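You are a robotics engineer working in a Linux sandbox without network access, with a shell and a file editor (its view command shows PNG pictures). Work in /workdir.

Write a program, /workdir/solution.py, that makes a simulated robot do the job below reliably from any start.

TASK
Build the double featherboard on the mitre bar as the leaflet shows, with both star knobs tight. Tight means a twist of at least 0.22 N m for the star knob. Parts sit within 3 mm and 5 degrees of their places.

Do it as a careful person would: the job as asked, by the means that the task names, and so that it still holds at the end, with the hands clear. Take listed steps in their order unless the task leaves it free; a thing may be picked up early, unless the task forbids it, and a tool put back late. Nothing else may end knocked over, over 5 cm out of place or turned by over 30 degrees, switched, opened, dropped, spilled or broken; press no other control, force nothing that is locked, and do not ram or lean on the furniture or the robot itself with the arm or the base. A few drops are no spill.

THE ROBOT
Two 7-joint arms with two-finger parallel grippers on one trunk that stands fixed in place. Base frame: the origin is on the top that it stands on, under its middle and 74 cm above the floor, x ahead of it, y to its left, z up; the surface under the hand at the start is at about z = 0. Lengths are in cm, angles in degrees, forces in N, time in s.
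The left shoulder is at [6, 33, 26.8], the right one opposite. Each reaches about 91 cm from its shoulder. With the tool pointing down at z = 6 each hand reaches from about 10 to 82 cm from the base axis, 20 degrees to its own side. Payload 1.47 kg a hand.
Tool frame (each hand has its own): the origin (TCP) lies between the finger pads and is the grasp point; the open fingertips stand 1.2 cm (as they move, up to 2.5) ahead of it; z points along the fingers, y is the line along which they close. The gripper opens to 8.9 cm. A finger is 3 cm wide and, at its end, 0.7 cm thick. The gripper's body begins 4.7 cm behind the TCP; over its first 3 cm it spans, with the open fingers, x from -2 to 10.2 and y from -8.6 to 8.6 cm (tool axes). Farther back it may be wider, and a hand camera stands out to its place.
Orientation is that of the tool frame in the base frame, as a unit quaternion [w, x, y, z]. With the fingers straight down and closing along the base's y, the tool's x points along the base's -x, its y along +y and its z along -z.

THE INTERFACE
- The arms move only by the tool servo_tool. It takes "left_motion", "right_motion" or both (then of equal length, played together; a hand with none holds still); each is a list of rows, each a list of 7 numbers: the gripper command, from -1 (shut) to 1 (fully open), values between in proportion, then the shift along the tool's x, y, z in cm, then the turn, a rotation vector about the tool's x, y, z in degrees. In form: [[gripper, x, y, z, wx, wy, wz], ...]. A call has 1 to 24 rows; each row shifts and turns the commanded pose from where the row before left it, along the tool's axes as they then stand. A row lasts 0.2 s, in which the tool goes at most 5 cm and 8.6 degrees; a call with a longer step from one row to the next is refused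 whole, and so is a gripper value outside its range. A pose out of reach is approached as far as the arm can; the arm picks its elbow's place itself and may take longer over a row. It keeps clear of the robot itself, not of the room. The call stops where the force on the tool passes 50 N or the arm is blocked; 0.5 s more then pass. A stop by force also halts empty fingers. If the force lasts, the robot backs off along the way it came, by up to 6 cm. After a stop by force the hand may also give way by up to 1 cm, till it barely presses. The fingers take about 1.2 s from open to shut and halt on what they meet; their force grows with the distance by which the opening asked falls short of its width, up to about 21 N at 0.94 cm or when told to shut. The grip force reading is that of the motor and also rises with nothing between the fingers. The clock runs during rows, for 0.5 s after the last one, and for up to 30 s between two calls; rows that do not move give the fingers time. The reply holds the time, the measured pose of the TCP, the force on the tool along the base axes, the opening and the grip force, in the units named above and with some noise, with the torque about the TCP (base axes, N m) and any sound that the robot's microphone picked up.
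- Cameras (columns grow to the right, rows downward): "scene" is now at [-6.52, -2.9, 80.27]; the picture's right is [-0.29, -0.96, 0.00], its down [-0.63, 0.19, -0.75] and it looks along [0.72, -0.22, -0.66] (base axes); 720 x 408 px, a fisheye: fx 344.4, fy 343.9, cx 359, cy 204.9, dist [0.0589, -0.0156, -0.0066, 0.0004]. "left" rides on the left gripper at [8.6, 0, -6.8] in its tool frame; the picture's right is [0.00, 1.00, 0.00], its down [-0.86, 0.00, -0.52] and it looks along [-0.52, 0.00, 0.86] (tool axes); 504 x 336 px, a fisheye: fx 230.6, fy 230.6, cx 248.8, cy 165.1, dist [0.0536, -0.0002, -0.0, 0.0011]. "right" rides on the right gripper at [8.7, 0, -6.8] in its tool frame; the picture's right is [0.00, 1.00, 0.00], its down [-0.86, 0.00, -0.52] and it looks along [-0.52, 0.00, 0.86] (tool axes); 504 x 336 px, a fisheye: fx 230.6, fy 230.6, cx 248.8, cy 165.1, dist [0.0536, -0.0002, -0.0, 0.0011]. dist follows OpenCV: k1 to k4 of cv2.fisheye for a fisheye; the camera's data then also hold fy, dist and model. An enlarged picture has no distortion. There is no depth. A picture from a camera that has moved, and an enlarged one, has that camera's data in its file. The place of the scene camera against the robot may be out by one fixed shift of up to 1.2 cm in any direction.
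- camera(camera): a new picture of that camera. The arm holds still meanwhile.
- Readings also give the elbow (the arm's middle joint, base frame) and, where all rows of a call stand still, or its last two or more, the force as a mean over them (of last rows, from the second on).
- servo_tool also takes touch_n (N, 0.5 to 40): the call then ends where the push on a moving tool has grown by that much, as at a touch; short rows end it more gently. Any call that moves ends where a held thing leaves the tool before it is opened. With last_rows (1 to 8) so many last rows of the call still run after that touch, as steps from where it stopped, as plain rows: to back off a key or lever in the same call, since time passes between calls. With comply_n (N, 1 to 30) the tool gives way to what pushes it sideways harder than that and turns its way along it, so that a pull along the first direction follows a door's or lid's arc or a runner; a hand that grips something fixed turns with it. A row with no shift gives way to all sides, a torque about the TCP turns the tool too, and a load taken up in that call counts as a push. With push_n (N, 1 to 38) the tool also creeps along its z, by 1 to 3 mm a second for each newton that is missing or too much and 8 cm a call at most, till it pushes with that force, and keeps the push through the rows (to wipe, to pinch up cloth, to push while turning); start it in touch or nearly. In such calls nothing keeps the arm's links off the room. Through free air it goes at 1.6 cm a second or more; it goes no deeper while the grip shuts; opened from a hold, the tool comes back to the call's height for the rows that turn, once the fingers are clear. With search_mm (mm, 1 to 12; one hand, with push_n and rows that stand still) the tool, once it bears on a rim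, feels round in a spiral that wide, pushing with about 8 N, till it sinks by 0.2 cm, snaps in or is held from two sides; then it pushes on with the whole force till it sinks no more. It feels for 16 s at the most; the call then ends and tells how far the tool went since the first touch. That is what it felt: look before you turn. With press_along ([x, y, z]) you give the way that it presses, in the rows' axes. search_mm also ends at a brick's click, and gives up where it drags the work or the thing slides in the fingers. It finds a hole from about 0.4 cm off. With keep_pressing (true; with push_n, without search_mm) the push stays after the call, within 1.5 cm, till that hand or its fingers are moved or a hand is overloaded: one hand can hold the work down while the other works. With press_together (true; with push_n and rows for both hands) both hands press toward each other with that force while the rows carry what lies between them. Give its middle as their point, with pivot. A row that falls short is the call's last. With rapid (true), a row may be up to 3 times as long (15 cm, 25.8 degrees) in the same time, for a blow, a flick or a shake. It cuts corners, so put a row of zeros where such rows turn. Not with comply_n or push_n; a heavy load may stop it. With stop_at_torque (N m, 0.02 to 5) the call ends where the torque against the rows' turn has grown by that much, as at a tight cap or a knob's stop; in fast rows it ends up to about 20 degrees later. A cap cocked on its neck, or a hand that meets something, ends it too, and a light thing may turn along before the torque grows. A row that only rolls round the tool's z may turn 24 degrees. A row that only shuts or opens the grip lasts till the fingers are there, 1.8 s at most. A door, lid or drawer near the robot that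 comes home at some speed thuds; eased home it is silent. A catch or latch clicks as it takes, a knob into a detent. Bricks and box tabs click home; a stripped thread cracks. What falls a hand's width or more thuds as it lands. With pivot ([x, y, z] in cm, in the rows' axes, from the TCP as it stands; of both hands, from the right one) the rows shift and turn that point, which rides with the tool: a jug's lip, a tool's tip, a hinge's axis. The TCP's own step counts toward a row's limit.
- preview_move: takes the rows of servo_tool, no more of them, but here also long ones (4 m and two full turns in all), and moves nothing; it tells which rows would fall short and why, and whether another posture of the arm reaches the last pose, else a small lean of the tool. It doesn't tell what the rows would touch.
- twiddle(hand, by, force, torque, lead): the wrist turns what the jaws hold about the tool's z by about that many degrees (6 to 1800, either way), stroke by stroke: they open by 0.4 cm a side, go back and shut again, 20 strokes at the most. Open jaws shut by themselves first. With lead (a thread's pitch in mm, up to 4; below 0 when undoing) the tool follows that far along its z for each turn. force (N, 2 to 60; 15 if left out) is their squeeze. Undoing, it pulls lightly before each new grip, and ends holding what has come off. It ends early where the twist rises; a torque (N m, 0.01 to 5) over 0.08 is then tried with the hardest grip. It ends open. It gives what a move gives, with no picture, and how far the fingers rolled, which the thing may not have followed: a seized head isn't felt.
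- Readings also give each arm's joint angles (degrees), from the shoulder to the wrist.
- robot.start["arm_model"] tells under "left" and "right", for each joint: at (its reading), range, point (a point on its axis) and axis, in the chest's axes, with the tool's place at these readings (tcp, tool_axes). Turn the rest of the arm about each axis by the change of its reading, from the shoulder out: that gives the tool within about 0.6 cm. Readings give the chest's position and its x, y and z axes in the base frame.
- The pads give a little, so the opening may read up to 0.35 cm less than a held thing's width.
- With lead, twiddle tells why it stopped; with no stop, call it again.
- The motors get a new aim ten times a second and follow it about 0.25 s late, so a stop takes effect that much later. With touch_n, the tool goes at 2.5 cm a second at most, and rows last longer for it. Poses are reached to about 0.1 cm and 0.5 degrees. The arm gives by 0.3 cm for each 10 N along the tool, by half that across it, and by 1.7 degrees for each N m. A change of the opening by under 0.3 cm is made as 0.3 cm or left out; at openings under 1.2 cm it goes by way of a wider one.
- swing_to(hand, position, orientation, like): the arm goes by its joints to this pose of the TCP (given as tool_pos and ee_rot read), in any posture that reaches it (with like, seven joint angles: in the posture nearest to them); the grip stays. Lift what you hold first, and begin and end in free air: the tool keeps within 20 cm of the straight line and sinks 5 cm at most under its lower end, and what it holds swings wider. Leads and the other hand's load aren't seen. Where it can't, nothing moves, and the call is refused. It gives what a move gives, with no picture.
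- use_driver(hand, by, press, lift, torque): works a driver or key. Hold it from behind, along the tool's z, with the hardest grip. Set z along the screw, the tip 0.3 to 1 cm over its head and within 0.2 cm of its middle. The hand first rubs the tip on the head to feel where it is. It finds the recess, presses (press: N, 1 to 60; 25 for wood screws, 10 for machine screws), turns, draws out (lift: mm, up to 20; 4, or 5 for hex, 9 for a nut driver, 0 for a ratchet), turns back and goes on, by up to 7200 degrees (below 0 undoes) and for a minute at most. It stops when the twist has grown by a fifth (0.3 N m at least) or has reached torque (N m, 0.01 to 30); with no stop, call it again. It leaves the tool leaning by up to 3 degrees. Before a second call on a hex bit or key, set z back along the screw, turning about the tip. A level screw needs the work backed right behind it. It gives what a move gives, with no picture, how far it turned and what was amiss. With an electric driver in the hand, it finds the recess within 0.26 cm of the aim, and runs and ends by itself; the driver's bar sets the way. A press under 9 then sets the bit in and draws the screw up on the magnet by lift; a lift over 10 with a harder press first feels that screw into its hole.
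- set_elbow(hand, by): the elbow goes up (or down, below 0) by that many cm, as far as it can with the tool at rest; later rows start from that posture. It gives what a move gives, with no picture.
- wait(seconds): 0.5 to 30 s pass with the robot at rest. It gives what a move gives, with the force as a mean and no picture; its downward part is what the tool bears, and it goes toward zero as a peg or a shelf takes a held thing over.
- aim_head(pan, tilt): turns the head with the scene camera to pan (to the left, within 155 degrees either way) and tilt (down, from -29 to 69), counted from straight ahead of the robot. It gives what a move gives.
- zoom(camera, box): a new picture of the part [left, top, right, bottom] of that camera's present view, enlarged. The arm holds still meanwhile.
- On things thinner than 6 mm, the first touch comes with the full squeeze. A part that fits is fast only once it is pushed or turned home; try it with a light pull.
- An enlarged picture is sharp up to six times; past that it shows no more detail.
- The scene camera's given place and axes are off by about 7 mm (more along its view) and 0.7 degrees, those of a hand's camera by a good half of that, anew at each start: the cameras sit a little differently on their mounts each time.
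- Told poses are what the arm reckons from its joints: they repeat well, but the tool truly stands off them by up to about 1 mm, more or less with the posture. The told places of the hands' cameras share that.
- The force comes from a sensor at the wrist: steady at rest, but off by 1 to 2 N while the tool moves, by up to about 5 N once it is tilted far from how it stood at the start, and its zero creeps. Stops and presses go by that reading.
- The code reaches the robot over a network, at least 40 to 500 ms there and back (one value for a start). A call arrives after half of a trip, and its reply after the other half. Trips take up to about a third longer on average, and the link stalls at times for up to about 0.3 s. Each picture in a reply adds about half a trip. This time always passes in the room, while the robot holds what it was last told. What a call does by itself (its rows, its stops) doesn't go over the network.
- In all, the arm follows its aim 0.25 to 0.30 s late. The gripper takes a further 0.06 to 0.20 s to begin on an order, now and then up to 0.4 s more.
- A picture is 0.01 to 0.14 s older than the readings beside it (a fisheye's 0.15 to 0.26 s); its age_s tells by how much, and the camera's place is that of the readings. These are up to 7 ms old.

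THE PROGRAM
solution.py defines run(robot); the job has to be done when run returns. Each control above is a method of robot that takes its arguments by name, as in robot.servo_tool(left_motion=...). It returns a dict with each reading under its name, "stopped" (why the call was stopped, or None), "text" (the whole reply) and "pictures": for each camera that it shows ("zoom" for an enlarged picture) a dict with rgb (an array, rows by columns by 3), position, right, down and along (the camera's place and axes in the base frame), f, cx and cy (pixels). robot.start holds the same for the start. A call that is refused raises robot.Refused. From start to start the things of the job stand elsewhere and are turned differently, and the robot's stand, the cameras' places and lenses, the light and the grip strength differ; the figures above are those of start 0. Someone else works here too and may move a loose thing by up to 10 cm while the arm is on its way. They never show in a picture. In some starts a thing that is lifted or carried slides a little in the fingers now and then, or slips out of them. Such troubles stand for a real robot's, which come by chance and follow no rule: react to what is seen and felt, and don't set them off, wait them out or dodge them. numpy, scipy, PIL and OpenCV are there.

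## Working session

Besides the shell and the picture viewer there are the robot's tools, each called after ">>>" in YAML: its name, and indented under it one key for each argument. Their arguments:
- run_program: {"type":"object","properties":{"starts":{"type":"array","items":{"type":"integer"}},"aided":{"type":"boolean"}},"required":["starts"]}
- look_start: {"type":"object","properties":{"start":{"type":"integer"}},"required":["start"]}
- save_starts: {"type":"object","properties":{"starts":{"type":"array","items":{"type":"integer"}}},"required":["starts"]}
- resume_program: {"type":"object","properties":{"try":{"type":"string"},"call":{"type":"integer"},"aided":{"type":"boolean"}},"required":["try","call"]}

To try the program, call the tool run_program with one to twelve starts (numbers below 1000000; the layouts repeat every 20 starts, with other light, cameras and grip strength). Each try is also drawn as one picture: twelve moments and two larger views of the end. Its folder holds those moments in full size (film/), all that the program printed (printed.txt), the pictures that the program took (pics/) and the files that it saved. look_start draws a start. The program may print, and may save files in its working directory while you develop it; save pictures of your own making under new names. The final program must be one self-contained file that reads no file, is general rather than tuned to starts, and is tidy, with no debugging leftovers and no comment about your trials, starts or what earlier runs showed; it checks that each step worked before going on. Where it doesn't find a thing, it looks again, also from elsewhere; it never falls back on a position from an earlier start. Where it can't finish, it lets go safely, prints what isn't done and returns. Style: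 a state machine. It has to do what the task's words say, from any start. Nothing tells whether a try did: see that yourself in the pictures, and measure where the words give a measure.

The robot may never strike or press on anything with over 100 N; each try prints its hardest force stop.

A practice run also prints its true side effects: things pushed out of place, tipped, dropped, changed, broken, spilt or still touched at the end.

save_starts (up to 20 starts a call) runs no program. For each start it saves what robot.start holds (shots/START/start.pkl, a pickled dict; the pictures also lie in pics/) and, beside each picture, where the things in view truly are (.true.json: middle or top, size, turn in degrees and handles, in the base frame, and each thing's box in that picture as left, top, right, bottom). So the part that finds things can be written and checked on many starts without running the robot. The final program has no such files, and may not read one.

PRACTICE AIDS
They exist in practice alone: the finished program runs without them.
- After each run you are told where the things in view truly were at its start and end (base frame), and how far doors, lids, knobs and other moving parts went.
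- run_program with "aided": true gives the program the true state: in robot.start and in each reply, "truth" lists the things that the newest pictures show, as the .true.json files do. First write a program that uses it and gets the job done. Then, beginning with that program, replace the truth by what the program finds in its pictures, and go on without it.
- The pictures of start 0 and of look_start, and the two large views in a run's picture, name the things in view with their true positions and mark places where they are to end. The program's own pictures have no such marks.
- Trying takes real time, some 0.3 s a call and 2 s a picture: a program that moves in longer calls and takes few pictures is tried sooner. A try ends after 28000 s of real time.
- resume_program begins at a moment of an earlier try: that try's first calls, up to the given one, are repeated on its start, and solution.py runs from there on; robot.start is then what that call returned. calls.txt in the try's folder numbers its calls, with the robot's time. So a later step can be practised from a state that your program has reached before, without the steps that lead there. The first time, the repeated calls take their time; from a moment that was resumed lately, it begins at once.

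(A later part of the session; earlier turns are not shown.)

```bash
cd /workdir && cat src/4_arm.py src/5_bench.py
```

```text
# ---------------------------------------------------------------- the arms

TRAVEL_Z = 20.0
CLEAR_Z = 15.0      # with the TCP this high, the fingers are over everything on the board
FULL_OPENING = 8.88
WRIST_LENGTH = 30.0
ELBOW_LIMIT = 26.0
SIDE_ROOM = 47.5    # farther from the bar's middle, an elbow may meet whatever stands beside the board
JOINT_MARGINS = np.array([8, 8, 8, 5, 8, 8, 8])


class Setback(Exception):
    """A step did not work out; the state machine looks again and retries."""


def leans(tool):
    """Whether a tool leans so far that the elbow wanders in straight moves."""
    return tilt_of(tool) < 150


def fingertips(opening):
    """How far the fingertips stand ahead of the TCP."""
    return float(np.interp(opening, (0, 2.4, 3.6, 4.4, 5.6, 7.1, 8.9),
                           (2.38, 2.47, 2.40, 2.33, 2.12, 1.80, 1.18)))


def finger_corners(tool, opening):
    return apply(tool, [(x, y * (opening / 2 + 0.7), fingertips(opening))
                        for x in (-1.5, 1.5) for y in (-1, 1)])


def hand_clearance(tool, opening, obstacles):
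    """The least distance between the gripper and the points in obstacles."""
    tip, half = fingertips(opening), opening / 2
    boxes = (((-1.5, half, tip - 1.6), (1.5, half + 0.8, tip)),
             ((-1.5, half, tip - 4.0), (1.5, half + 1.8, tip - 1.6)),
             ((-1.5, half, -4.7), (1.5, half + 4.2, tip - 4.0)),
             ((-2.5, 0.0, -12.0), (2.5, 8.6, -4.7)),
             ((-5.5, 0.0, -30.0), (5.5, 6.0, -10.0)),
             ((6.5, 0.0, -12.0), (10.4, 2.0, -4.7)))
    points = apply(inverse(tool), obstacles)
    points[:, 1] = np.abs(points[:, 1])
    gaps = [np.maximum(low - points, points - high) for low, high in boxes]
    return min(float((np.linalg.norm(np.maximum(gap, 0), axis=1) + np.minimum(gap.max(1), 0)).min())
               for gap in gaps)


class Arm:
    """One arm with its gripper and camera. aim follows the pose that it was last sent to."""

    def __init__(self, robot, side):
        self.robot, self.side = robot, side
        self.outward = 1.0 if side == "left" else -1.0
        self.reading = robot.start
        self.model = robot.start["arm_model"][side]
        self.chest = frame(np.array(robot.start["chest axes"]).T, robot.start["chest position"])
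        self.lens = View(robot.start["pictures"][side])
        self.camera = inverse(self.tool) @ self.lens.told
        self.mount = np.eye(4)
        self.aim = self.tool
        self.command = 1.0
        self.still = False
        self.bumps = 0
        self.bar = None

    def value(self, name):
        return np.array(self.reading[f"{self.side}_{name}"], float)

    @property
    def tool(self):
        w, x, y, z = self.value("ee_rot")
        return frame(Rotation.from_quat([x, y, z, w]).as_matrix(), self.value("tool_pos"))

    @property
    def opening(self):
        return float(self.value("gripper_width"))

    def holds(self, kind):
        return self.command < -0.9 and -0.4 < self.opening - kind.width < (0.6 if kind is KNOB else 0.2)

    def loaded(self):
        """Whether anything at all is between the shut fingers."""
        if self.command > -0.9:
            return False
        self.rest(3)    # ends at once if the part has just left the fingers
        self.rest(5)
        return self.opening > 0.2

    def call(self, control, **arguments):
        self.still = False
        self.reading = getattr(self.robot, control)(**arguments)
        self.bumps += "blocked" in (self.reading["stopped"] or "")
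        return self.reading["stopped"]

    def servo(self, rows, **options):
        rows = [[self.command, *map(float, row)] for row in rows]
        return self.call("servo_tool", **{f"{self.side}_motion": rows}, **options)

    def rest(self, rows=2):
        self.servo(np.zeros((rows, 6)))
        self.still = True

    def jaws(self, opening):
        command = float(np.clip(2 * opening / FULL_OPENING - 1, -1, 1))
        if command != self.command or abs(self.opening - opening) > 0.4:
            self.command = command
            self.rest(1)

    def twiddle(self, **arguments):
        stopped = self.call("twiddle", hand=self.side, **arguments)
        self.aim = self.tool
        self.command = -1.0 if self.value("finger_force") > 5 else 2 * self.opening / FULL_OPENING - 1
        return stopped

    def move(self, target, speed=15.0, **options):
        """Goes to target in a straight line; returns why it stopped short, if it did."""
        start = self.aim
        shift, turn = target[:3, 3] - start[:3, 3], turn_of(inverse(start) @ target)
        count = int(np.ceil(max(np.linalg.norm(shift) / (0.2 * speed), np.linalg.norm(turn) / 8, 1)))
        rows = [np.r_[shift @ (start @ pose(turn=turn * i / count))[:3, :3], turn] / count
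                for i in range(count)]
        wary = (leans(start) or leans(target)) and not options
        stage = int(np.clip(15 / speed, 1, 3)) if wary else 24
        for first in range(0, count, stage):
            elbow_limit = max(self.elbow_out() + 0.2, SIDE_ROOM)
            stopped = self.servo(rows[first:first + stage], **options)
            if wary and self.elbow_out() > elbow_limit:
                stopped = "the elbow wanders too far out"
            if stopped:
                share = (self.tool[:3, 3] - start[:3, 3]) @ shift / max(shift @ shift, 1e-6)
                self.aim = shifted(start, share * shift) @ pose(turn=np.clip(share, 0, 1) * turn)
                self.follow_tool(0.0)
                return stopped
        self.aim = target
        self.follow_tool(0.0 if options else 0.25)
        return None

    def elbow_out(self):
        """How far the elbow stands to its own side of the bar's middle."""
        return self.outward * (self.value("elbow")[1] - (0.0 if self.bar is None else self.bar[1, 3]))

    def follow_tool(self, gain):
        """Keeps aim true: it follows the readings slowly, and at once if they are far off."""
        step = np.r_[self.tool[:3, 3] - self.aim[:3, 3], turn_of(self.tool @ inverse(self.aim))]
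        lost = np.linalg.norm(step[:3]) > 0.6 or np.linalg.norm(step[3:]) > 2.0
        self.aim = nudged(self.aim, step * (1.0 if lost else gain))

    def go(self, target, speed=15.0):
        """A move through free air."""
        stopped = self.move(target, speed)
        if stopped or np.linalg.norm(self.tool[:3, 3] - target[:3, 3]) > 0.6:
            raise Setback(f"the {self.side} arm fell short: {stopped or 'out of reach'}")

    def way_to(self, target):
        """Poses that lead to target, about the vertical the way round that the wrist allows."""
        change = wrapped(yaw_of(target) - yaw_of(self.aim))
        if abs(self.value("joint angles")[6] + self.outward * change) > 165:
            change -= 360 * np.sign(change)
        turns = np.linspace(0, change, 2 + int(abs(change) / 170))[1:-1]
        return [nudged(self.aim, (0, 0, 0, 0, 0, turn)) for turn in turns] + [target]

    def rise(self, z, speed=12.0):
        if self.aim[2, 3] < z - 0.1:
            self.move(at_height(self.aim, z), speed)

    def chain(self, angles):
        """The tool's pose and the elbow's position at these joint angles."""
        model, links = self.model, [self.chest]
        for point, axis, change in zip(model["point"], model["axis"], angles - np.array(model["at"])):
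            links.append(links[-1] @ turned_about(point, np.multiply(axis, change)))
        return (links[7] @ frame(np.array(model["tool_axes"]).T, model["tcp"]),
                apply(links[3], model["point"][3]))

    def posture(self, target):
        """Joint angles for target with the elbow up and inboard, or None if out of reach."""
        def misses(angles):
            tool, elbow = self.chain(angles)
            return np.r_[tool[:3, 3] - target[:3, 3], turn_of(inverse(tool) @ target),
                         0.1 * max(0.0, self.outward * elbow[1] - ELBOW_LIMIT),
                         0.002 * angles[2] + 0.1 * max(0.0, angles[2] - 45)]

        reach = target[:3, 3] - apply(self.chest, self.model["point"][0])
        bearing = -self.outward * np.degrees(np.arctan2(reach[1], reach[0]))
        roll = wrapped(bearing + self.outward * yaw_of(target) + 180)
        limits = np.array(self.model["range"]) + JOINT_MARGINS[:, None] * (1, -1)
        start = np.clip([bearing, 0, 10, 130, 0, 55, roll], limits[:, 0] + 1, limits[:, 1] - 1)
        result = least_squares(misses, start, bounds=limits.T, ftol=1e-4, max_nfev=40)
        easy = result.fun[6] < 0.8 and 45 < result.x[3] < (160 if leans(target) else 180)
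        return result.x if easy and np.abs(result.fun[:6]).max() < 0.2 else None

    def facing(self, point, opening):
        """The pose in which the hand points level toward the other, its fingertips at point."""
        return pointing_down(point, 90 * self.outward) @ leaning(90) @ pose((0, 0, -fingertips(opening)))

    def reaches(self, target):
        return all(self.posture(at) is not None for at in (target, at_height(target, TRAVEL_Z)))

    def swing(self, target):
        """Goes to target by the joints, with the elbow kept inboard; tells whether there was a way."""
        angles = self.posture(target)
        if angles is None:
            return False
        x, y, z, w = Rotation.from_matrix(target[:3, :3]).as_quat()
        try:
            stopped = self.call("swing_to", hand=self.side, position=target[:3, 3].tolist(),
                                orientation=[w, x, y, z], like=angles.tolist())
        except self.robot.Refused:
            return False
        self.aim = self.tool if stopped else target
        self.follow_tool(0.25)
        if stopped:
            raise Setback(f"the {self.side} arm's swing was stopped: {stopped}")
        return True

    def detour(self, target):
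        """Goes to target by way of upright poses; in a straight line where there is no swing."""
        if self.posture(target) is None:
            raise Setback(f"the {self.side} arm does not reach there")
        upright = [pointing_down(end[:3, 3], yaw_of(end)) for end in (self.aim, target) if leans(end)]
        for stop in upright + [target]:
            for waypoint in () if self.swing(stop) else self.way_to(stop):
                self.go(waypoint, 10.0)

    def travel(self, target):
        """Takes the hand up, over and down to target."""
        way = np.linalg.norm(target[:3, 3] - self.aim[:3, 3])
        turn = angle_between(self.aim, target)
        if way < 6 and turn < 20 and min(target[2, 3], self.aim[2, 3]) > CLEAR_Z:
            if way > 0.3 or turn > 1:
                self.go(target)
            return
        self.rise(TRAVEL_Z)
        if self.aim[2, 3] < CLEAR_Z:
            raise Setback(f"the {self.side} hand does not get clear of the board")
        over = at_height(target, max(TRAVEL_Z, target[2, 3]))
        if not self.swing(over):
            self.detour(over)
        if target[2, 3] < TRAVEL_Z:
            self.go(target)

    def look(self, points, margin=0.5):
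        """An enlarged picture of the points and what lies within margin of them."""
        if not self.still:
            self.rest()
        around = np.vstack([np.eye(3), -np.eye(3)]) * margin
        points = (np.asarray(points)[:, None] + around).reshape(-1, 3)
        camera = self.tool @ self.camera    # placed by the same readings that the arm moves by
        picture = self.robot.zoom(camera=self.side, box=zoom_box(self.lens, camera @ self.mount, points))
        return View({**picture["pictures"]["zoom"], "position": camera[:3, 3]}, self.mount)


class Head:
    """The scene camera."""

    def __init__(self, robot):
        self.robot = robot
        self.mount = np.eye(4)
        self.lens = None

    def turn(self, pan, tilt):
        self.robot.aim_head(pan=pan, tilt=tilt)
        self.lens = View(self.robot.camera(camera="scene")["pictures"]["scene"])

    def look(self, box):
        frame_box = zoom_box(self.lens, self.lens.told @ self.mount, box_corners(box))
        return View(self.robot.zoom(camera="scene", box=frame_box)["pictures"]["zoom"], self.mount)


# ---------------------------------------------------------------- the bench

BOARD = (-10.0, -39.0, 22.0, 39.0)      # the kit board, from the bar in its cradle
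LOW_CARRY = BOARD_TOP + 4.3
MAX_TILT = 35.0                         # a part that leans more has to be stood up first
MAX_LEAN = 62.0                         # leaning more, the wrist would meet the board
PARKING = 27.0                          # an idle hand waits this far to its side of the bar's middle
PUSH_LENGTH = 14                        # takes a wedged part past the stack
MAX_OVERHANG = 0.45                     # fingertips farther below a part would meet the stack too soon


@dataclass
class Grasp:
    tool: np.ndarray
    opening: float

    @property
    def near(self):
        return self.tool @ pose((0, 0, -3.5))

    @property
    def over(self):
        return at_height(self.near, TRAVEL_Z)

    def clearance_on_way(self, obstacles):
        down = np.linspace(self.over[:3, 3], self.near[:3, 3], 12)
        way = np.vstack([down, np.linspace(self.near[:3, 3], self.tool[:3, 3], 4)]) - self.tool[:3, 3]
        return hand_clearance(self.tool, self.opening, (obstacles - way[:, None]).reshape(-1, 3))

    def resembles(self, other):
        return apart(self.tool, other.tool) < 1.5 and angle_between(self.tool, other.tool) < 25


def hides(obstacles, point, camera):
    """Whether the obstacles stand between a point and a camera."""
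    offsets, way = obstacles - point, unit(camera[:3, 3] - point)
    return bool(np.any((offsets @ way > 1.5) & (np.linalg.norm(np.cross(offsets, way), axis=1) < 1.2)))


def holds_on(part, best_yaw):
    """Ways to take a part: the fingertips' pose, a point that they must pass, and a cost."""
    kind, place = part.kind, part.place
    tilt = tilt_of(place)
    if tilt <= MAX_TILT or kind.long:
        first = 90 if kind.period else best_yaw - yaw_of(place)
        yaws = first + np.arange(0, 360, min(kind.period, 180) or 15)
        offsets = (0, 0.9, -0.9, 2.5, -2.5) if kind.long else (0, 0.9, -0.9)
        for yaw, lean, offset in product(yaws, (0, 10, -10, 20, -20), offsets):
            tips = pointing_down((kind.grip_x, 0, kind.grip_z), yaw) @ leaning(lean) @ pose((offset, 0, 0))
            yield place @ tips, apply(place, (kind.grip_x, 0, kind.height)), abs(lean) / 60 + abs(offset) / 6
        return
    if tilt > 180 - MAX_TILT:
        yaws = yaw_of(place) + 90 + np.arange(0, 360, kind.period or 30)
    else:
        heading = np.degrees(np.arctan2(-place[1, 2], -place[0, 2]))
        yaws = (heading, heading + 180) if kind.reversible else (heading,)
    for yaw, ease in product(yaws, (0, 10, 20, 30)):
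        lean = ease - np.clip(tilt - MAX_LEAN, 0, 20)
        yield pointing_down(part.middle, yaw) @ leaning(lean) @ pose((0.6, 0, 0.7)), part.middle, ease / 30


class Bench:
    """What is known to lie where, and where that leaves room for a hand."""

    def __init__(self):
        self.bar = None
        self.todo = leaflet_steps()
        self.fitted = []
        self.loose = []
        self.stands = []
        self.last_seen = {}
        self.false_leads = []
        self.failed_grasps = []
        self.barred_way = np.zeros(3)

    def work_yaw(self, arm):
        """The fingers close across the bar, with the camera on the inner side."""
        return yaw_of(self.bar) + 90 * arm.outward

    def halves(self):
        x, y = self.bar[:2, 3]
        return [(x + BOARD[0] - 5, y + low, x + BOARD[2] + 2, y + low + 48) for low in (-45, -3)]

    def stack(self):
        return [Sighting(step.kind, self.bar @ step.place, 1.0) for step in self.fitted]

    def tiers(self):
        """What a part may come to lie on: the cradle, the bar and the long parts of the stack."""
        base = [Sighting(kind, self.bar, 1.0) for kind in (CRADLE, BAR_BODY)]
        return base + [one for one in self.stack() if one.kind.long]

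    def floors_in(self, box, kind):
        """The heights to which a part may have fallen, each with its share of box."""
        yield BOARD_TOP, box
        floors = [apply(one.place, one.kind.hull) for one in self.tiers()]
        if kind.long:    # it may hang on the studs' tips
            floors.append(apply(self.bar, [(x, y, STUD_TOP) for x, y in rectangle(2.5, 2.5)]))
        for points in floors:
            low, high = np.maximum(box[:2], points.min(0)[:2]), np.minimum(box[2:], points.max(0)[:2])
            if all(low < high):
                yield points[:, 2].max(), (*low, *high)

    def loose_in(self, view, kinds, box, fallen=False):
        """The parts of these kinds that show in box and are neither look-alikes nor fitted."""
        alike = {step.kind for step in self.todo if any(step.kind.resembles(kind) for kind in kinds)}
        found = [one for kind in alike
                 for one in sightings(view, kind, box, BOARD_TOP + np.array(kind.rests))]
        if fallen:
            kinds = [form for kind in kinds for form in kind.forms]
            found += [one for kind in kinds for height, share in self.floors_in(box, kind)
                      for one in strays(view, kind, share, height, self.floor_under)]
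        found = [one for one in found if not any(map(one.agrees_with, self.false_leads))
                 and (one.kind.long or one.kind.lowest(one.place) > self.floor_under(one.middle) - 0.6)]
        return [one for one in distinct(view, found) if one.kind in kinds and not any(
            one.kind.resembles(other.kind) and seem_apart(view, one, other) < 1.0 for other in self.stack())]

    def add(self, found):
        """Notes the sightings; of two that show the same part, the better one stays."""
        candidates, self.loose = sorted(self.loose + found, key=lambda one: -one.merit), []
        for one in candidates:
            alike = [other for other in self.loose if other.kind.name == one.kind.name]
            if all(apart(one.place, other.place) > 2 for other in alike):
                self.loose.append(one)

    def note_fall(self, part):
        """Expects a part that left the fingers to lie right below, and puts it first in line."""
        part.place = level(*part.place[:2, 3], self.floor_under(part.middle), yaw_of(part.place))
        part.match = part.tint = 1.0
        self.last_seen[self.todo[0].kind], self.false_leads = part.place, []

    def floor_under(self, point):
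        """The height of what lies highest there: the stack, the kit board or the table."""
        x, y, _ = apply(inverse(self.bar), point)
        tops = [one.place[2, 3] + one.kind.height for one in self.tiers() if one.kind.covers(x, y)]
        return max(tops, default=BOARD_TOP if BOARD[0] < x < BOARD[2] and BOARD[1] < y < BOARD[3] else 0.0)

    def obstacles(self, part):
        """Points on the cradle, the bar, its studs, the stands and all parts but this one."""
        points = [polygon(kind.outline, kind.height, 0.4) for kind in (CRADLE, BAR_BODY)]
        points += [segment((0, y, 0), (0, y, STUD_TOP), 0.4) for y in STUDS]
        if part.kind.lowest(part.place) < BOARD_TOP - 0.8:
            points.append(polygon([BOARD[:2], BOARD[2:0:-1], BOARD[2:], BOARD[::3]], 0.0, 0.5))
        others = [one for one in self.stack() + self.loose if one is not part]
        return np.vstack([apply(self.bar, np.vstack(points)[:, :3]), *self.stands]
                         + [np.vstack([apply(one.place, one.kind.solid), *one.stand]) for one in others])

    def within_reach(self, arm, tool):
        """Whether the arm gets there clear of the leaflet, the other hand and whatever stands beside."""
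        x, y, _ = apply(inverse(self.bar) @ tool, [(0, 0, 0), (0, 0, -WRIST_LENGTH), arm.camera[:3, 3]]).T
        return (x.max() < BOARD[2] and np.abs(y).max() < (BOARD[3] + 2 if leans(tool) else SIDE_ROOM)
                and (-arm.outward * y).max() < PARKING - 10 and arm.reaches(tool))

    def view_of(self, arm, part):
        """A pose from which the hand's camera sees the part, as near as may be to that of the grasp."""
        grasp = self.grasp_for(arm, part)
        if grasp:
            return grasp.over
        over = pointing_down((*part.middle[:2], TRAVEL_Z + 3), self.work_yaw(arm))
        return over @ level(0, 0, 0, 180 * hides(self.obstacles(part), part.middle, over @ arm.camera))

    def grasp_for(self, arm, part):
        """The grasp within reach, if any, that has the best hold, view and room round the hand."""
        kind, best_yaw = part.kind, self.work_yaw(arm)
        floor = min(self.floor_under(part.middle), kind.lowest(part.place) + 0.3)
        deepest = max(floor - 0.03, kind.lowest(part.place) - MAX_OVERHANG)
        obstacles = self.obstacles(part)
        obstacles = obstacles[obstacles[:, 2] > floor + 0.05]
        closest = obstacles[np.argsort(np.linalg.norm(obstacles - part.middle, axis=1))[:900]]
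        options = []
        for (tips, point, cost), extra in product(holds_on(part, best_yaw), (1.6, 0.9)):
            tool, opening = tips @ pose((0, 0, -fingertips(kind.width))), kind.width + extra
            lowest = min(finger_corners(tool, gap)[:, 2].min() for gap in (kind.width, opening))
            back = UP - tool[2, 1] * tool[:3, 1]    # upward, with the part still midway between the fingers
            grasp = Grasp(shifted(tool, max(deepest - lowest, 0) * back / back[2]), opening)
            overlap = fingertips(kind.width) - apply(inverse(grasp.tool), point)[2]
            room = hand_clearance(grasp.tool, opening, closest)
            if overlap > 0.12 and room > 0:
                cost += abs(wrapped(yaw_of(tool) - best_yaw)) / 400 - min(room, 0.6)
                cost += 0.5 * sum(map(grasp.resembles, self.failed_grasps))
                cost += sum(hides(obstacles, part.middle, at @ arm.camera) for at in (grasp.over, grasp.near))
                if kind is WASHER:    # pinched where it overhangs, it flips away
                    cost += 0.5 * any(self.floor_under(part.middle + side * tool[:3, 1]) < floor - 0.4
                                      for side in (-1.3, 1.3))
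                options.append((cost - min(overlap, 0.5) - extra / 7, grasp))
        for _, grasp in sorted(options, key=lambda option: option[0]):
            if grasp.clearance_on_way(obstacles) > 0 and self.within_reach(arm, grasp.tool):
                return grasp
        return None

    def push_for(self, arm, part):
        """Where shut fingers come down at the end of a part on the board, and the way to push it."""
        obstacles, hull = self.obstacles(part), apply(part.place, part.kind.hull) - part.middle
        yaws = yaw_of(part.place if part.kind.long else self.bar) + np.array([0, 180])
        ways = sorted((level(0, 0, 0, yaw)[:3, 1] for yaw in yaws), key=lambda way: -(hull @ way).min())
        asides = (0, 0.6, -0.6, 1.2, -1.2) if part.kind.lowest(part.place) < BOARD_TOP + 1 else ()
        pushes = sorted(product(asides, ways, yaws), key=lambda push: push[1] @ self.barred_way > 0.5)
        for aside, way, yaw in pushes:
            start = part.middle + ((hull @ way).min() - 1.8) * way + aside * np.cross(UP, way)
            tool = pointing_down(start + fingertips(0) * UP, yaw)
            room = [hand_clearance(shifted(tool, far * way), 0.0, obstacles) for far in range(PUSH_LENGTH)]
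            if (min(Grasp(tool, 0.0).clearance_on_way(obstacles), *room) > 0 and self.within_reach(arm, tool)
                    and self.floor_under(part.middle + (PUSH_LENGTH + 4) * way) == BOARD_TOP):
                return tool, way
        raise Setback(f"the {arm.side} hand cannot get at the {part.kind.name}")

    def route(self, part, goal):
        """How far a part can be carried low on its way to goal, and the height that clears the rest."""
        obstacles = self.obstacles(part)
        way = np.linspace((0, 0), goal[:2, 3] - part.place[:2, 3], 20)
        gaps = np.linalg.norm(part.place[:2, 3] + way[:, None] - obstacles[:, :2], axis=2)
        heights = ((gaps < part.kind.radius + 5) * obstacles[:, 2]).max(1) + 1.4
        low = max(np.argmax(heights > LOW_CARRY) - 1, 0)
        return np.r_[way[low], 0], max(heights.max(), STUD_TIP + 1.5)

    def rest_for(self, arm, part, grip):
        """Gives a held part a free spot, where it can be taken again; returns the tool pose for it.

        The part comes to stand as upright as the hand can lean.
        """
        kind, obstacles = part.kind, self.obstacles(part)
        tallness = np.maximum(obstacles[:, 2] - BOARD_TOP - 1.0, 0)
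        berths = 2.0 if kind.long else 2.0 + tallness    # a round part may topple and need the hand any way
        lean = np.degrees(np.arctan2(grip[0, 2], -grip[2, 2]))
        lean = np.clip(wrapped(lean - 50, 180 if kind.reversible else 360) + 50, -20, MAX_LEAN)
        spots = apply(self.bar, [(x, y, 0) for x in np.arange(BOARD[0] + 4, BOARD[2] - 5, 2.0)
                                 for y in np.arange(BOARD[1] + 4, BOARD[3] - 3, 2.0)])
        for point in sorted(spots, key=lambda point: np.linalg.norm(point - part.middle)):
            for turn in (0,) if kind.long else (0, 30, -30, 60, -60):
                tool = pointing_down((0, 0, 0), self.work_yaw(arm) + turn) @ leaning(lean)
                anchor = np.r_[apply(tool @ grip, kind.middle)[:2], kind.lowest(tool @ grip)]
                tool = shifted(tool, point - anchor)
                part.place = tool @ grip
                hull = apply(part.place, kind.hull[::3])
                if (all(self.floor_under(corner) == BOARD_TOP for corner in hull)
                        and np.all(np.linalg.norm(hull[:, None, :2] - obstacles[:, :2], axis=2) > berths)
                        and hand_clearance(tool, kind.width + 1.6, obstacles) > 0.8
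                        and self.within_reach(arm, tool) and self.grasp_for(arm, part)):
                    return tool
        raise Setback(f"there is no free spot for the {kind.name}")
```

```bash
cd /workdir && sed -n 1,300p src/6_job.py
```

```text
# ---------------------------------------------------------------- the job

THREAD_PITCH_MM = 1.25
KNOB_TORQUE = 0.5
LEAST_KNOB_TORQUE = 0.35    # will do where the fingers slip first
LEAST_KNOB_TURN = 1400
MAX_RETRIES = 14
MAX_BUMPS = 1
MAX_SWING = 28.0
HAND_OVER = (40.0, 0.0, 30.0)
ARM_ERROR = 0.4     # how far a hand may stand off its readings, from one posture to the next
CALIBRATION_VIEWS = ((-55, 3, 5), (40, -4, -5), (100, 4, -4), (155, -3, 5), (0, 4, 5), (0, -3, -6))
SEARCH_VIEWS = ((7, 26), (12, 9), (-6, 9), (-6, -9), (12, -9), (7, -26))
FEELING_OFFSETS = [(0, 0, 0)] * 2 + [radius * level(0, 0, 0, yaw + side)[:3, 1]
                                     for radius, gap in ((0.2, 60), (0.42, 30))
                                     for yaw in range(0, 180, gap) for side in (0, 180)]


def twist_at(stopped):
    """The torque at which the screwing of a knob ended, as far as the reason for the stop tells."""
    told = re.search(r"(\d[\d.]*) N m\b", stopped)
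    return float(told[1]) if told else KNOB_TORQUE if "torque" in stopped else 0.0


class Job:
    """The state machine: each state is a method that returns the next one."""

    def __init__(self, robot):
        self.setbacks = (Setback, robot.Refused, ValueError, cv2.error)     # the last two: a fit broke down
        self.arms = [Arm(robot, "left"), Arm(robot, "right")]
        self.head = Head(robot)
        self.bench = Bench()
        self.retries = 0                # since the last part was fitted
        self.arm = None                 # the arm at work
        self.studs_seen_by = None       # the arm that has measured them since they were last touched
        self.part = None                # the part being fetched or held
        self.grip = None                # its pose in the tool's frame
        self.sight_error = np.zeros(3)  # what the hand's camera adds to that pose
        self.hanging_force = 0.0        # what the wrist reads while it hangs free
        self.misses = 0                 # times it came down on the studs' tips
        self.felt_tips = STUD_TIP       # their height, by this arm's readings
        self.lifted = False             # it has left the spot where it lay
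        self.home = False               # it was felt to be seated, or tight
        self.turned = 0.0               # how far a knob has been screwed on

    def run(self):
        state = self.find_bar
        while state:
            try:
                state = state()
            except self.setbacks as setback:
                state = self.retry(self.recover, setback)

    def retry(self, state, reason):
        print(reason)
        self.retries += 1
        return self.give_up if self.retries > MAX_RETRIES or self.bumps > MAX_BUMPS else state

    @property
    def bumps(self):
        return sum(arm.bumps for arm in self.arms)

    @property
    def step(self):
        return self.bench.todo[0]

    @property
    def kind(self):
        return self.step.kind

    # ---- helpers

    def park(self, arm):
        """Takes a hand out of the way, its camera turned away from the other hand."""
        x, y = self.bench.bar[:2, 3]
        arm.travel(pointing_down((max(x + 7, 35), y + PARKING * arm.outward, 24), -90 * arm.outward))

    def other(self, arm):
        return self.arms[arm is self.arms[0]]

    def use(self, arm):
        self.park(self.other(arm))
        self.arm = arm

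    def use_arm_near(self, place):
        side = place[1, 3] - self.bench.bar[1, 3]
        self.use(self.arms[0 if side > 8 or (side > -8 and place[1, 3] > 6) else 1])

    def stand_over_bar(self, turn=0):
        arm = self.arm
        yaw = self.bench.work_yaw(arm) + turn * arm.outward
        arm.jaws(FULL_OPENING)
        arm.travel(pointing_down((*arm.bar[:2, 3], CLEAR_Z + 1), yaw))

    def measure_studs(self):
        """Renews this arm's idea of the bar's pose from the studs that have no knob yet."""
        capped = [step.y for step in self.bench.fitted if step.kind is KNOB]
        for turn in (0, 50, 100):
            self.stand_over_bar(turn)
            if self.sees_studs([y for y in STUDS if y not in capped]):
                self.studs_seen_by = self.arm
                return
        if self.kind not in self.bench.last_seen:    # else the part that fell may lie on their tips
            raise Setback("the studs are not where they were")

    def sees_studs(self, studs):
        """Looks for these studs' tips and, if they show, moves the arm's idea of the bar to suit."""
        arm, tips = self.arm, stud_tips(self.step.seat + 1.0, studs)
        view = arm.look(apply(arm.bar, tips.top[:, :3]), 1.6)
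        seen = best_fit(view, tips, arm.bar, (0.15, 0.15, 0, 0, 0, 0.6 if len(studs) > 1 else 0), ARM_ERROR)
        if seen.match > 0.45:
            arm.bar = seen.place
        return seen.match > 0.45

    def descend(self, grasp):
        """Brings the open fingers close over a part, feeling for anything in their way."""
        arm = self.arm
        if apart(arm.aim, grasp.near) > 1 or angle_between(arm.aim, grasp.tool) > 8:
            arm.travel(grasp.over)
        arm.jaws(grasp.opening)
        if arm.aim[2, 3] > max(grasp.near[2, 3], CLEAR_Z) + 1:
            arm.go(at_height(grasp.near, max(grasp.near[2, 3], CLEAR_Z)))
        if arm.move(grasp.near, 2.5, touch_n=6.0):
            self.bench.failed_grasps.append(grasp)
            raise Setback(f"something is in the way to the {self.kind.name}")

    def check_hold(self):
        if not self.arm.holds(self.kind):
            raise Setback(f"the {self.kind.name} slipped in the fingers or out of them")

    def held(self):
        return self.arm.tool @ self.grip

    def look_in_hand(self, way, slack):
        """The part's pose in the tool's frame as the hand's camera sees it, or None."""
        arm, kind = self.arm, self.part.kind
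        view = arm.look(apply(self.held(), kind.hull), 0.8)
        self.check_hold()
        view.pose = arm.camera @ arm.mount
        seen = held_place(view, kind, shifted(self.grip, self.sight_error), way, slack)
        return shifted(seen.place, -self.sight_error) if seen.match > 0.4 else None

    def renew_grip(self):
        """Looks whether the part has slid down or swung in the fingers; tells whether it showed."""
        seen = self.look_in_hand(-UP @ self.arm.tool[:3, :3], 0.02)
        if seen is not None:
            self.grip = seen
        return seen is not None

    def tool_over(self, height):
        """The tool pose that holds the part level over its place, its underside at that height."""
        arm, kind = self.arm, self.kind
        place = at_height(arm.bar @ self.step.place, height) @ pose(FEELING_OFFSETS[self.misses])
        yaw = self.bench.work_yaw(arm) + (120 if kind is KNOB and arm.side == "left" else 0)
        turn = wrapped(yaw - yaw_of(place @ inverse(self.grip)))
        if kind.long:
            turn = kind.period * round(turn / kind.period)
        return place @ level(0, 0, 0, turn) @ inverse(self.grip)

    def convey(self, target, speed):
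        """Moves the held part through free air."""
        stopped = self.arm.move(target, speed)
        self.part.place = self.held()
        self.check_hold()
        if stopped:
            raise Setback(f"carrying the {self.kind.name} was stopped: {stopped}")

    def lift_to(self, height, speed):
        rise = height - self.part.kind.lowest(self.held())
        if rise > 0.1:
            self.convey(shifted(self.arm.aim, rise * UP), speed)

    def bring_over(self, height, speed):
        for target in self.arm.way_to(self.tool_over(height)):
            self.convey(target, speed)

    def sink_to(self, height, speed, force):
        """Lowers the held part's underside to that height; tells whether it touched on the way."""
        drop = self.held()[2, 3] - height
        touched = self.arm.move(shifted(self.arm.aim, -drop * UP), speed, touch_n=force)
        self.check_hold()
        return bool(touched)

    def on_studs(self):
        """Whether the held part is clearly below the studs' tips, as far as the stack leaves room."""
        place = self.held()
        depth = np.clip((STUD_TOP - self.step.seat - MAX_OVERHANG) / 2, 0.3, 0.8)
        return apart(place, self.arm.bar @ self.step.place) < 0.9 and place[2, 3] < STUD_TIP - depth

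    def let_go(self):
        """Opens the fingers a little and draws them off the part."""
        arm = self.arm
        if arm.command < -0.9:
            arm.jaws(arm.opening + 1.2)
        if arm.aim[2, 3] < CLEAR_Z:
            arm.move(arm.aim @ pose((0, 0, -2.5)) if tilt_of(arm.aim) < 150 else arm.aim, 4.0)
            arm.rise(CLEAR_Z + 1, 6.0)

    # ---- states: getting ready

    def find_bar(self):
        """Looks for the mitre bar, with the head turned several ways if need be."""
        box = (12, -32, 52, 32)
        for pan, tilt in ((0, 62), (20, 60), (-20, 60)):
            self.head.turn(pan, tilt)
            found = sightings(self.head.look(box), BAR, box, [BOARD_TOP], slack=1.0)
            if found:
                x, y = found[0].place[:2, 3]
                self.bench.bar = level(x, y, BOARD_TOP, wrapped(yaw_of(found[0].place), 180))
                return self.calibrate
            for arm in self.arms:
                arm.travel(pointing_down((38, 36 * arm.outward, 30), 90 * arm.outward))
        raise Setback("the mitre bar is not in sight")

    def calibrate(self):
        """Learns how a hand's camera truly sits, from views of the bar from several sides."""
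        bench, arm = self.bench, next((arm for arm in self.arms if arm.bar is None), None)
        if arm is None:
            return self.survey
        self.use(arm)
        arm.jaws(FULL_OPENING)
        views, bars, cameras = [], [], []
        for turn, x, y in CALIBRATION_VIEWS:
            arm.travel(pointing_down(apply(at_height(bench.bar, TRAVEL_Z), (x, y, 0)),
                                     bench.work_yaw(arm) + (turn + 7 * self.retries) * arm.outward))
            view = arm.look(apply(bench.bar, BAR.hull), 1.5)
            found = sightings(view, BAR, box_round(bench.bar, 4), BOARD_TOP + np.array([-1, 0, 1]), 1.0)
            if found:
                place = fit([view], BAR, found[0].place, (0.3, 0.3, 0.3, 0.7, 0.7, 1), (0.2, 0.1))[0]
                views.append(view)
                bars.append(place @ level(0, 0, 0, 0 if place[:3, 1] @ bench.bar[:3, 1] > 0 else 180))
                cameras.append(inverse(arm.tool) @ view.told)
        if len(views) < 5:
            raise Setback("the hand's camera does not see the mitre bar well")
        mount, bar = mount_from(views, bars)
        for view in views:
            view.pose = view.told @ mount
        bar, change = fit(views, BAR, bar, (0.2, 0.2, 0, 0, 0, 0.3), (0.15, 0.08, 0.05), (0.2,) * 6)
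        if np.median([outline_match(view, BAR, bar) for view in views]) < 0.6:
            raise Setback("the views of the mitre bar do not agree")
        arm.camera = frame(np.mean(cameras, 0)[:3, :3], np.mean(cameras, 0)[:3, 3])
        arm.mount, arm.bar, bench.bar = mount @ change, bar, bar
        return self.calibrate

    def survey(self):
        """Notes where the loose parts lie, from the head with both arms out of the way."""
        bench = self.bench
        for arm in self.arms:
            self.park(arm)
        self.head.turn(0, 62)
        if not bench.fitted:
            view = self.head.look(box_round(bench.bar, 14))
            for found in sightings(view, BAR, box_round(bench.bar, 4), [BOARD_TOP], 0.3)[:1]:
                seen = level(*found.place[:3, 3], wrapped(yaw_of(found.place), 180))
                self.head.mount = inverse(view.told) @ bench.bar @ inverse(seen) @ view.pose
        bench.loose = []
        views = [(self.head.look(box), box) for box in bench.halves()]
        for view, box in views:
            bench.add(bench.loose_in(view, {step.kind for step in bench.todo}, box))
        known = [one for one in bench.loose if one.kind is self.kind and one.match > 0.75]
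        if len(known) < sum(step.kind is self.kind for step in bench.todo):
            for view, box in views:
                bench.add(bench.loose_in(view, [self.kind], box, fallen=True))
        return self.choose

    # ---- states: fetching a part

    def choose(self):
        """Picks the leaflet's next part, the arm on its side and, of two studs, the farther."""
        bench = self.bench
        known = [one for one in bench.loose if one.kind in self.kind.forms]
        if not known:
            return self.search
        self.part = likeliest(known, bench.bar)
        pair = [step for step in bench.todo if step.kind is self.kind]
        pair.sort(key=lambda step: -max(apart(bench.bar @ step.place, one.place) for one in known))
        bench.todo[:len(pair)] = pair
        self.use_arm_near(self.part.place)
        if self.studs_seen_by is not self.arm:
            self.measure_studs()
        return self.approach

    def search(self):
        """Looks with the hands' cameras where the part was last known to be, then all over the board."""
        bench = self.bench
        spots = [bench.last_seen[self.kind]] if self.kind in bench.last_seen else []
        for place in spots + [bench.bar @ pose((x, y, 0)) for x, y in SEARCH_VIEWS]:
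            self.use_arm_near(place)
            over = pointing_down((*place[:2, 3], TRAVEL_Z + 3), bench.work_yaw(self.arm) + 20 * self.retries)
            if self.arm.posture(over) is not None:
                self.arm.jaws(FULL_OPENING)
                self.arm.travel(over)
                box = box_round(over, 14)
                found = bench.loose_in(self.arm.look(box_corners(box)), [self.kind], box, fallen=True)
                if found:
                    bench.add(found)
                    return self.choose
        bench.false_leads = []
        self.retries += 2
        raise Setback(f"no loose {self.kind.name} is in sight")
```

```bash
cd /workdir && sed -n 300,580p src/6_job.py
```

```text
        raise Setback(f"no loose {self.kind.name} is in sight")

    def approach(self):
        """Goes over the part and measures it from high up and from close by."""
        arm, kind, part, bench = self.arm, self.kind, self.part, self.bench
        arm.travel(bench.view_of(arm, part))
        arm.jaws(FULL_OPENING)
        found = []
        for margin in (1.5, 12.0):
            box = box_round(part.place, margin)
            far = arm.look(apply(part.place, kind.hull), margin + 1)
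            seen = bench.loose_in(far, [kind], box)
            if not seen or seen[0].match < 0.8 or kind in bench.last_seen:
                seen = bench.loose_in(far, [kind], box, fallen=True)
            found = seen or found
            if found and found[0].match > 0.7:
                break
        if not found:
            bench.false_leads.append(replace(part))
            return self.retry(self.survey, f"the {kind.name} is no longer where it was")
        expected, best = part.place, likeliest(found, part.place)
        part.kind, part.place = best.kind, best.place
        if apart(part.place, expected) > 2.5:
            return self.retry(self.choose, f"the {kind.name} has moved")
        grasp = bench.grasp_for(arm, part)
        if not grasp:
            return self.push_out
        self.descend(grasp)
        seen = close_place(far, arm.look(apply(part.place, kind.hull), 0.8), part, bench.floor_under)
        if seen.match < 0.4:
            bench.false_leads.append(replace(part))
            return self.retry(self.approach, f"the {kind.name} does not lie as it seemed")
        part.place = seen.place
        return self.grasp

    def grasp(self):
        """Closes the fingers on the part, which centres it, and notes how it looks in them."""
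        arm, kind, part, bench = self.arm, self.kind, self.part, self.bench
        grasp = bench.grasp_for(arm, part)
        if not grasp:
            return self.push_out
        self.descend(grasp)
        touched = arm.move(grasp.tool, 2.0, touch_n=4.0)
        leeway = 0.4 * kind.height if kind.long else 0.15
        if not touched or arm.aim[2, 3] < grasp.tool[2, 3] + leeway:
            arm.jaws(0.0)
        if not arm.holds(kind):
            bench.failed_grasps.append(grasp)
            self.let_go()
            state = self.push_out if kind.long and len(bench.failed_grasps) % 3 == 0 else self.approach
            return self.retry(state, f"the fingers did not get hold of the {kind.name}")
        bench.stands += part.stand
        grip = inverse(arm.tool) @ part.place
        self.grip, self.sight_error = shifted(grip, (0, -apply(grip, kind.middle)[1], 0)), np.zeros(3)
        self.lifted, self.home, self.misses, self.turned = True, False, 0, 0.0
        if tilt_of(part.place) > MAX_TILT:
            return self.retry(self.set_down, f"the {kind.name} has to be stood up")
        if part.kind is not kind:
            return self.retry(self.turn_over, f"the {kind.name} lies upside down")
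        seen = self.look_in_hand((1, 0, 0), 0.1)
        if seen is not None:
            self.sight_error = np.clip(seen[:3, 3] - self.grip[:3, 3], -0.06, 0.06) * (1, 0, 1)
            self.grip = shifted(seen, -self.sight_error)
        return self.carry

    def carry(self):
        """Brings the part over the studs; where there is room it stays low, in case it should fall."""
        arm = self.arm
        low_way, height = self.bench.route(self.part, arm.bar @ self.step.place)
        self.convey(shifted(arm.aim, 1.5 * UP), 3.0)
        if np.linalg.norm(low_way) > 3:
            self.lift_to(LOW_CARRY, 6.0)
            self.convey(shifted(arm.aim, low_way), 8.0)
        self.lift_to(height, 8.0)
        self.bring_over(height, 10.0)
        return self.enter

    # ---- states: fitting a part

    def enter(self):
        """Lines the part up as it now sits in the fingers and feels it onto the studs' tips."""
        if not self.renew_grip() and self.retries < MAX_RETRIES / 2:
            raise Setback(f"the {self.kind.name} does not sit in the fingers as it was taken")
        if tilt_of(self.grip) < 180 - MAX_SWING:
            raise Setback(f"the {self.kind.name} has swung in the fingers")
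        self.hanging_force = self.arm.value("ft_force")[2]
        self.bring_over(STUD_TIP + 1.0, 3.0)
        touched = self.sink_to(STUD_TIP - 1.2, 0.7, 5.0)
        self.felt_tips = self.held()[2, 3] if touched else STUD_TIP
        if self.kind is KNOB:
            return self.start_thread if touched else self.miss
        return self.lower if self.on_studs() else self.miss

    def miss(self):
        """Lifts the part off the tips for another try, a little to one side."""
        self.lift_to(STUD_TIP + 1.5, 3.0)
        if self.misses + 1 == len(FEELING_OFFSETS):
            raise Setback(f"the {self.kind.name} does not go onto the studs")
        self.misses += 1
        return self.sight_stud if self.misses == 1 else self.enter

    def sight_stud(self):
        """Holds the part aside to see a stud from this very posture, on which the arm's errors depend."""
        arm = self.arm
        to_camera = unit(((arm.tool @ arm.camera)[:3, 3] - self.held()[:3, 3]) * (1, 1, 0))
        stud = self.step.y or max(STUDS, key=lambda y: y * arm.bar[:3, 1] @ to_camera)
        self.convey(shifted(arm.aim, 4.0 * (arm.bar[:3, 0] if self.kind.long else -to_camera)), 5.0)
        arm.bar = at_height(arm.bar, self.felt_tips - STUD_TOP)
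        self.sees_studs([stud])
        arm.bar = at_height(arm.bar, BOARD_TOP)
        return self.enter

    def lower(self):
        """Slides the part down the studs until it or the fingertips meet the stack."""
        seat = BOARD_TOP + self.step.seat
        for _ in range(3):
            tips = finger_corners(self.arm.tool, self.kind.width)[:, 2].min()
            stop = seat + max(self.held()[2, 3] - tips, 0)
            if self.held()[2, 3] < stop + 0.6 or not self.sink_to(stop + 0.4, 2.5, 8.0):
                self.sink_to(seat - 0.3, 0.4, 3.0)
            if self.held()[2, 3] < stop + 0.3:
                self.home = True
                return self.verify
            self.renew_grip()
        raise Setback(f"the {self.kind.name} sticks on the studs")

    def start_thread(self):
        """Turns the knob into its first thread and tries it with a light pull before letting go."""
        arm = self.arm
        rows = [np.r_[0, 0, 0, -8.0 * self.grip[:3, 2]]] * 24
        arm.servo(rows, push_n=4.0, pivot=self.grip[:3, 3].tolist(), stop_at_torque=0.15)
        arm.aim = start = arm.tool
        for _ in range(8):
            arm.move(shifted(arm.aim, 0.1 * UP), 0.5)
            arm.rest(3)
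            self.check_hold()
            if arm.value("ft_force")[2] < self.hanging_force - 2.0:
                arm.move(shifted(arm.aim, -0.1 * UP), 0.5)
                self.part.place = self.held()
                return self.tighten
            if arm.tool[2, 3] > start[2, 3] + 0.3:
                break
        return self.miss

    def tighten(self):
        """Takes the knob squarely on the stud's axis and screws it down until the twist rises."""
        arm, knob = self.arm, self.part.place
        arm.jaws(KNOB.width + 1.2)
        yaw = yaw_of(arm.aim) + wrapped(yaw_of(knob) + 90 - yaw_of(arm.aim), KNOB.period)
        tool = pointing_down((*(arm.bar @ self.step.place)[:2, 3],
                              knob[2, 3] + KNOB.grip_z + fingertips(KNOB.width)), yaw)
        arm.go(at_height(tool, max(tool[2, 3], arm.aim[2, 3])), 4.0)
        arm.move(tool, 2.0, touch_n=4.0)
        stopped = None
        while not stopped and self.turned < 3 * LEAST_KNOB_TURN:
            stopped = arm.twiddle(by=1080, lead=THREAD_PITCH_MM, torque=KNOB_TORQUE)
            self.turned += max(abs(arm.reading.get("fingers rolled", 0.0)), 0 if stopped else 360)
        if not stopped or twist_at(stopped) < LEAST_KNOB_TORQUE:
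            raise Setback(f"the star knob does not get tight: {stopped or 'it keeps turning'}")
        if self.turned < LEAST_KNOB_TURN:
            arm.twiddle(by=-self.turned - 360, lead=-THREAD_PITCH_MM)
            self.turned = 0.0
            raise Setback("the star knob binds before it is down")
        self.home = True
        return self.verify

    def verify(self):
        """Lets go and looks from over the bar whether the part lies in its place."""
        arm, kind, bench = self.arm, self.kind, self.bench
        self.let_go()
        self.studs_seen_by = None
        for turn in (0, 70) if self.home else (0,):
            self.stand_over_bar(turn)
            if not self.home and kind is not KNOB:
                self.sees_studs(STUDS)
            place = arm.bar @ self.step.place
            seen = fitted_place(arm.look(apply(place, kind.hull), 0.8), kind, place, ARM_ERROR * self.home)
            if seen.match > 0.45:
                break
        else:
            self.lifted = False
            bench.note_fall(self.part)
            return self.choose
        if kind is KNOB and not self.home:
            self.part.place = seen.place
            return self.tighten
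        print(f"{kind.name} fitted")
        bench.fitted.append(bench.todo.pop(0))
        bench.loose.remove(self.part)
        bench.failed_grasps = []
        self.lifted, self.retries = False, 0
        if not bench.todo:
            return self.finish
        self.measure_studs()
        return self.choose

    # ---- states: trouble and the end

    def push_out(self):
        """Pushes a part that lies wedged in to where the fingers have room beside it."""
        arm = self.arm
        if self.retries > 1:    # else a fresh look comes first
            tool, way = self.bench.push_for(arm, self.part)
            arm.travel(at_height(tool, CLEAR_Z))
            arm.jaws(0.0)
            if not arm.move(tool, 2.5, touch_n=4.0):
                if arm.move(shifted(tool, PUSH_LENGTH * way), 2.5, touch_n=10.0):
                    self.bench.barred_way = way
                self.bench.last_seen[self.kind] = shifted(arm.aim, self.part.kind.radius * way)
                arm.move(tool, 2.5, touch_n=4.0)    # farther on, the other hand may bar the way up
            self.let_go()
        return self.retry(self.survey, f"the fingers had no room at the {self.kind.name}")

    def turn_over(self):
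        """Passes a comb that is upside down to the other hand, which takes it from its top side."""
        giver, taker, kind = self.arm, self.other(self.arm), self.kind
        self.lift_to(CLEAR_Z, 4.0)
        self.renew_grip()
        giver.travel(giver.facing(HAND_OVER, kind.width))
        self.part.place = self.held()
        self.check_hold()
        along = apply(inverse(self.grip), (0, 0, fingertips(kind.width)))[1]
        beside = (kind.grip_x, along - np.copysign(4.0, along), kind.height - kind.grip_z)
        tool = taker.facing(apply(self.held(), beside), kind.width)
        taker.jaws(kind.width + 2.0)
        taker.travel(tool @ pose((0, 0, -8)))
        if not taker.move(tool, 2.5, touch_n=6.0):
            taker.jaws(0.0)
        if taker.holds(kind):
            self.part.kind, self.part.place = kind, self.held() @ pose((0, 0, kind.height), (180, 0, 0))
            self.arm, self.grip = taker, inverse(taker.tool) @ self.part.place
        idle = self.other(self.arm)
        idle.jaws(kind.width + 2.0)
        idle.go(idle.aim @ pose((0, 0, -10)), 5.0)
        return self.set_down

    def set_down(self):
        """Puts the held part on a free spot of the board, to take it afresh."""
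        arm = self.arm
        self.use(arm)
        tool = self.bench.rest_for(arm, self.part, self.grip)
        arm.rise(arm.aim[2, 3] + 2.0, 3.0)
        arm.travel(shifted(tool, 2.5 * UP))
        arm.move(shifted(tool, -0.8 * UP), 1.0, touch_n=3.0)
        self.part.place, self.lifted = self.held(), False
        self.let_go()
        return self.choose

    def recover(self):
        """After a setback: finds out what the hand holds and carries on from there."""
        if self.arm and self.arm.loaded():
            return self.verify if self.on_studs() else self.set_down
        if self.lifted:
            return self.verify
        if self.arm:
            self.let_go()
        return self.survey if all(arm.bar is not None for arm in self.arms) else self.find_bar

    def finish(self):
        self.clear_hands()
        print("the featherboard is built")

    def give_up(self):
        with suppress(*self.setbacks):
            if self.arm and self.arm.loaded() and not self.on_studs() and not self.bumps:
                self.set_down()
        self.clear_hands()
        print("not done:", ", ".join(step.kind.name for step in self.bench.todo))

    def clear_hands(self):
        with suppress(*self.setbacks):
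            if self.arm:
                if self.arm.loaded():
                    self.arm.move(at_height(self.arm.aim, 3.0), 2.0, touch_n=3.0)
                self.let_go()
                for arm in self.arms:
                    self.park(arm)


def run(robot):
    Job(robot).run()
```

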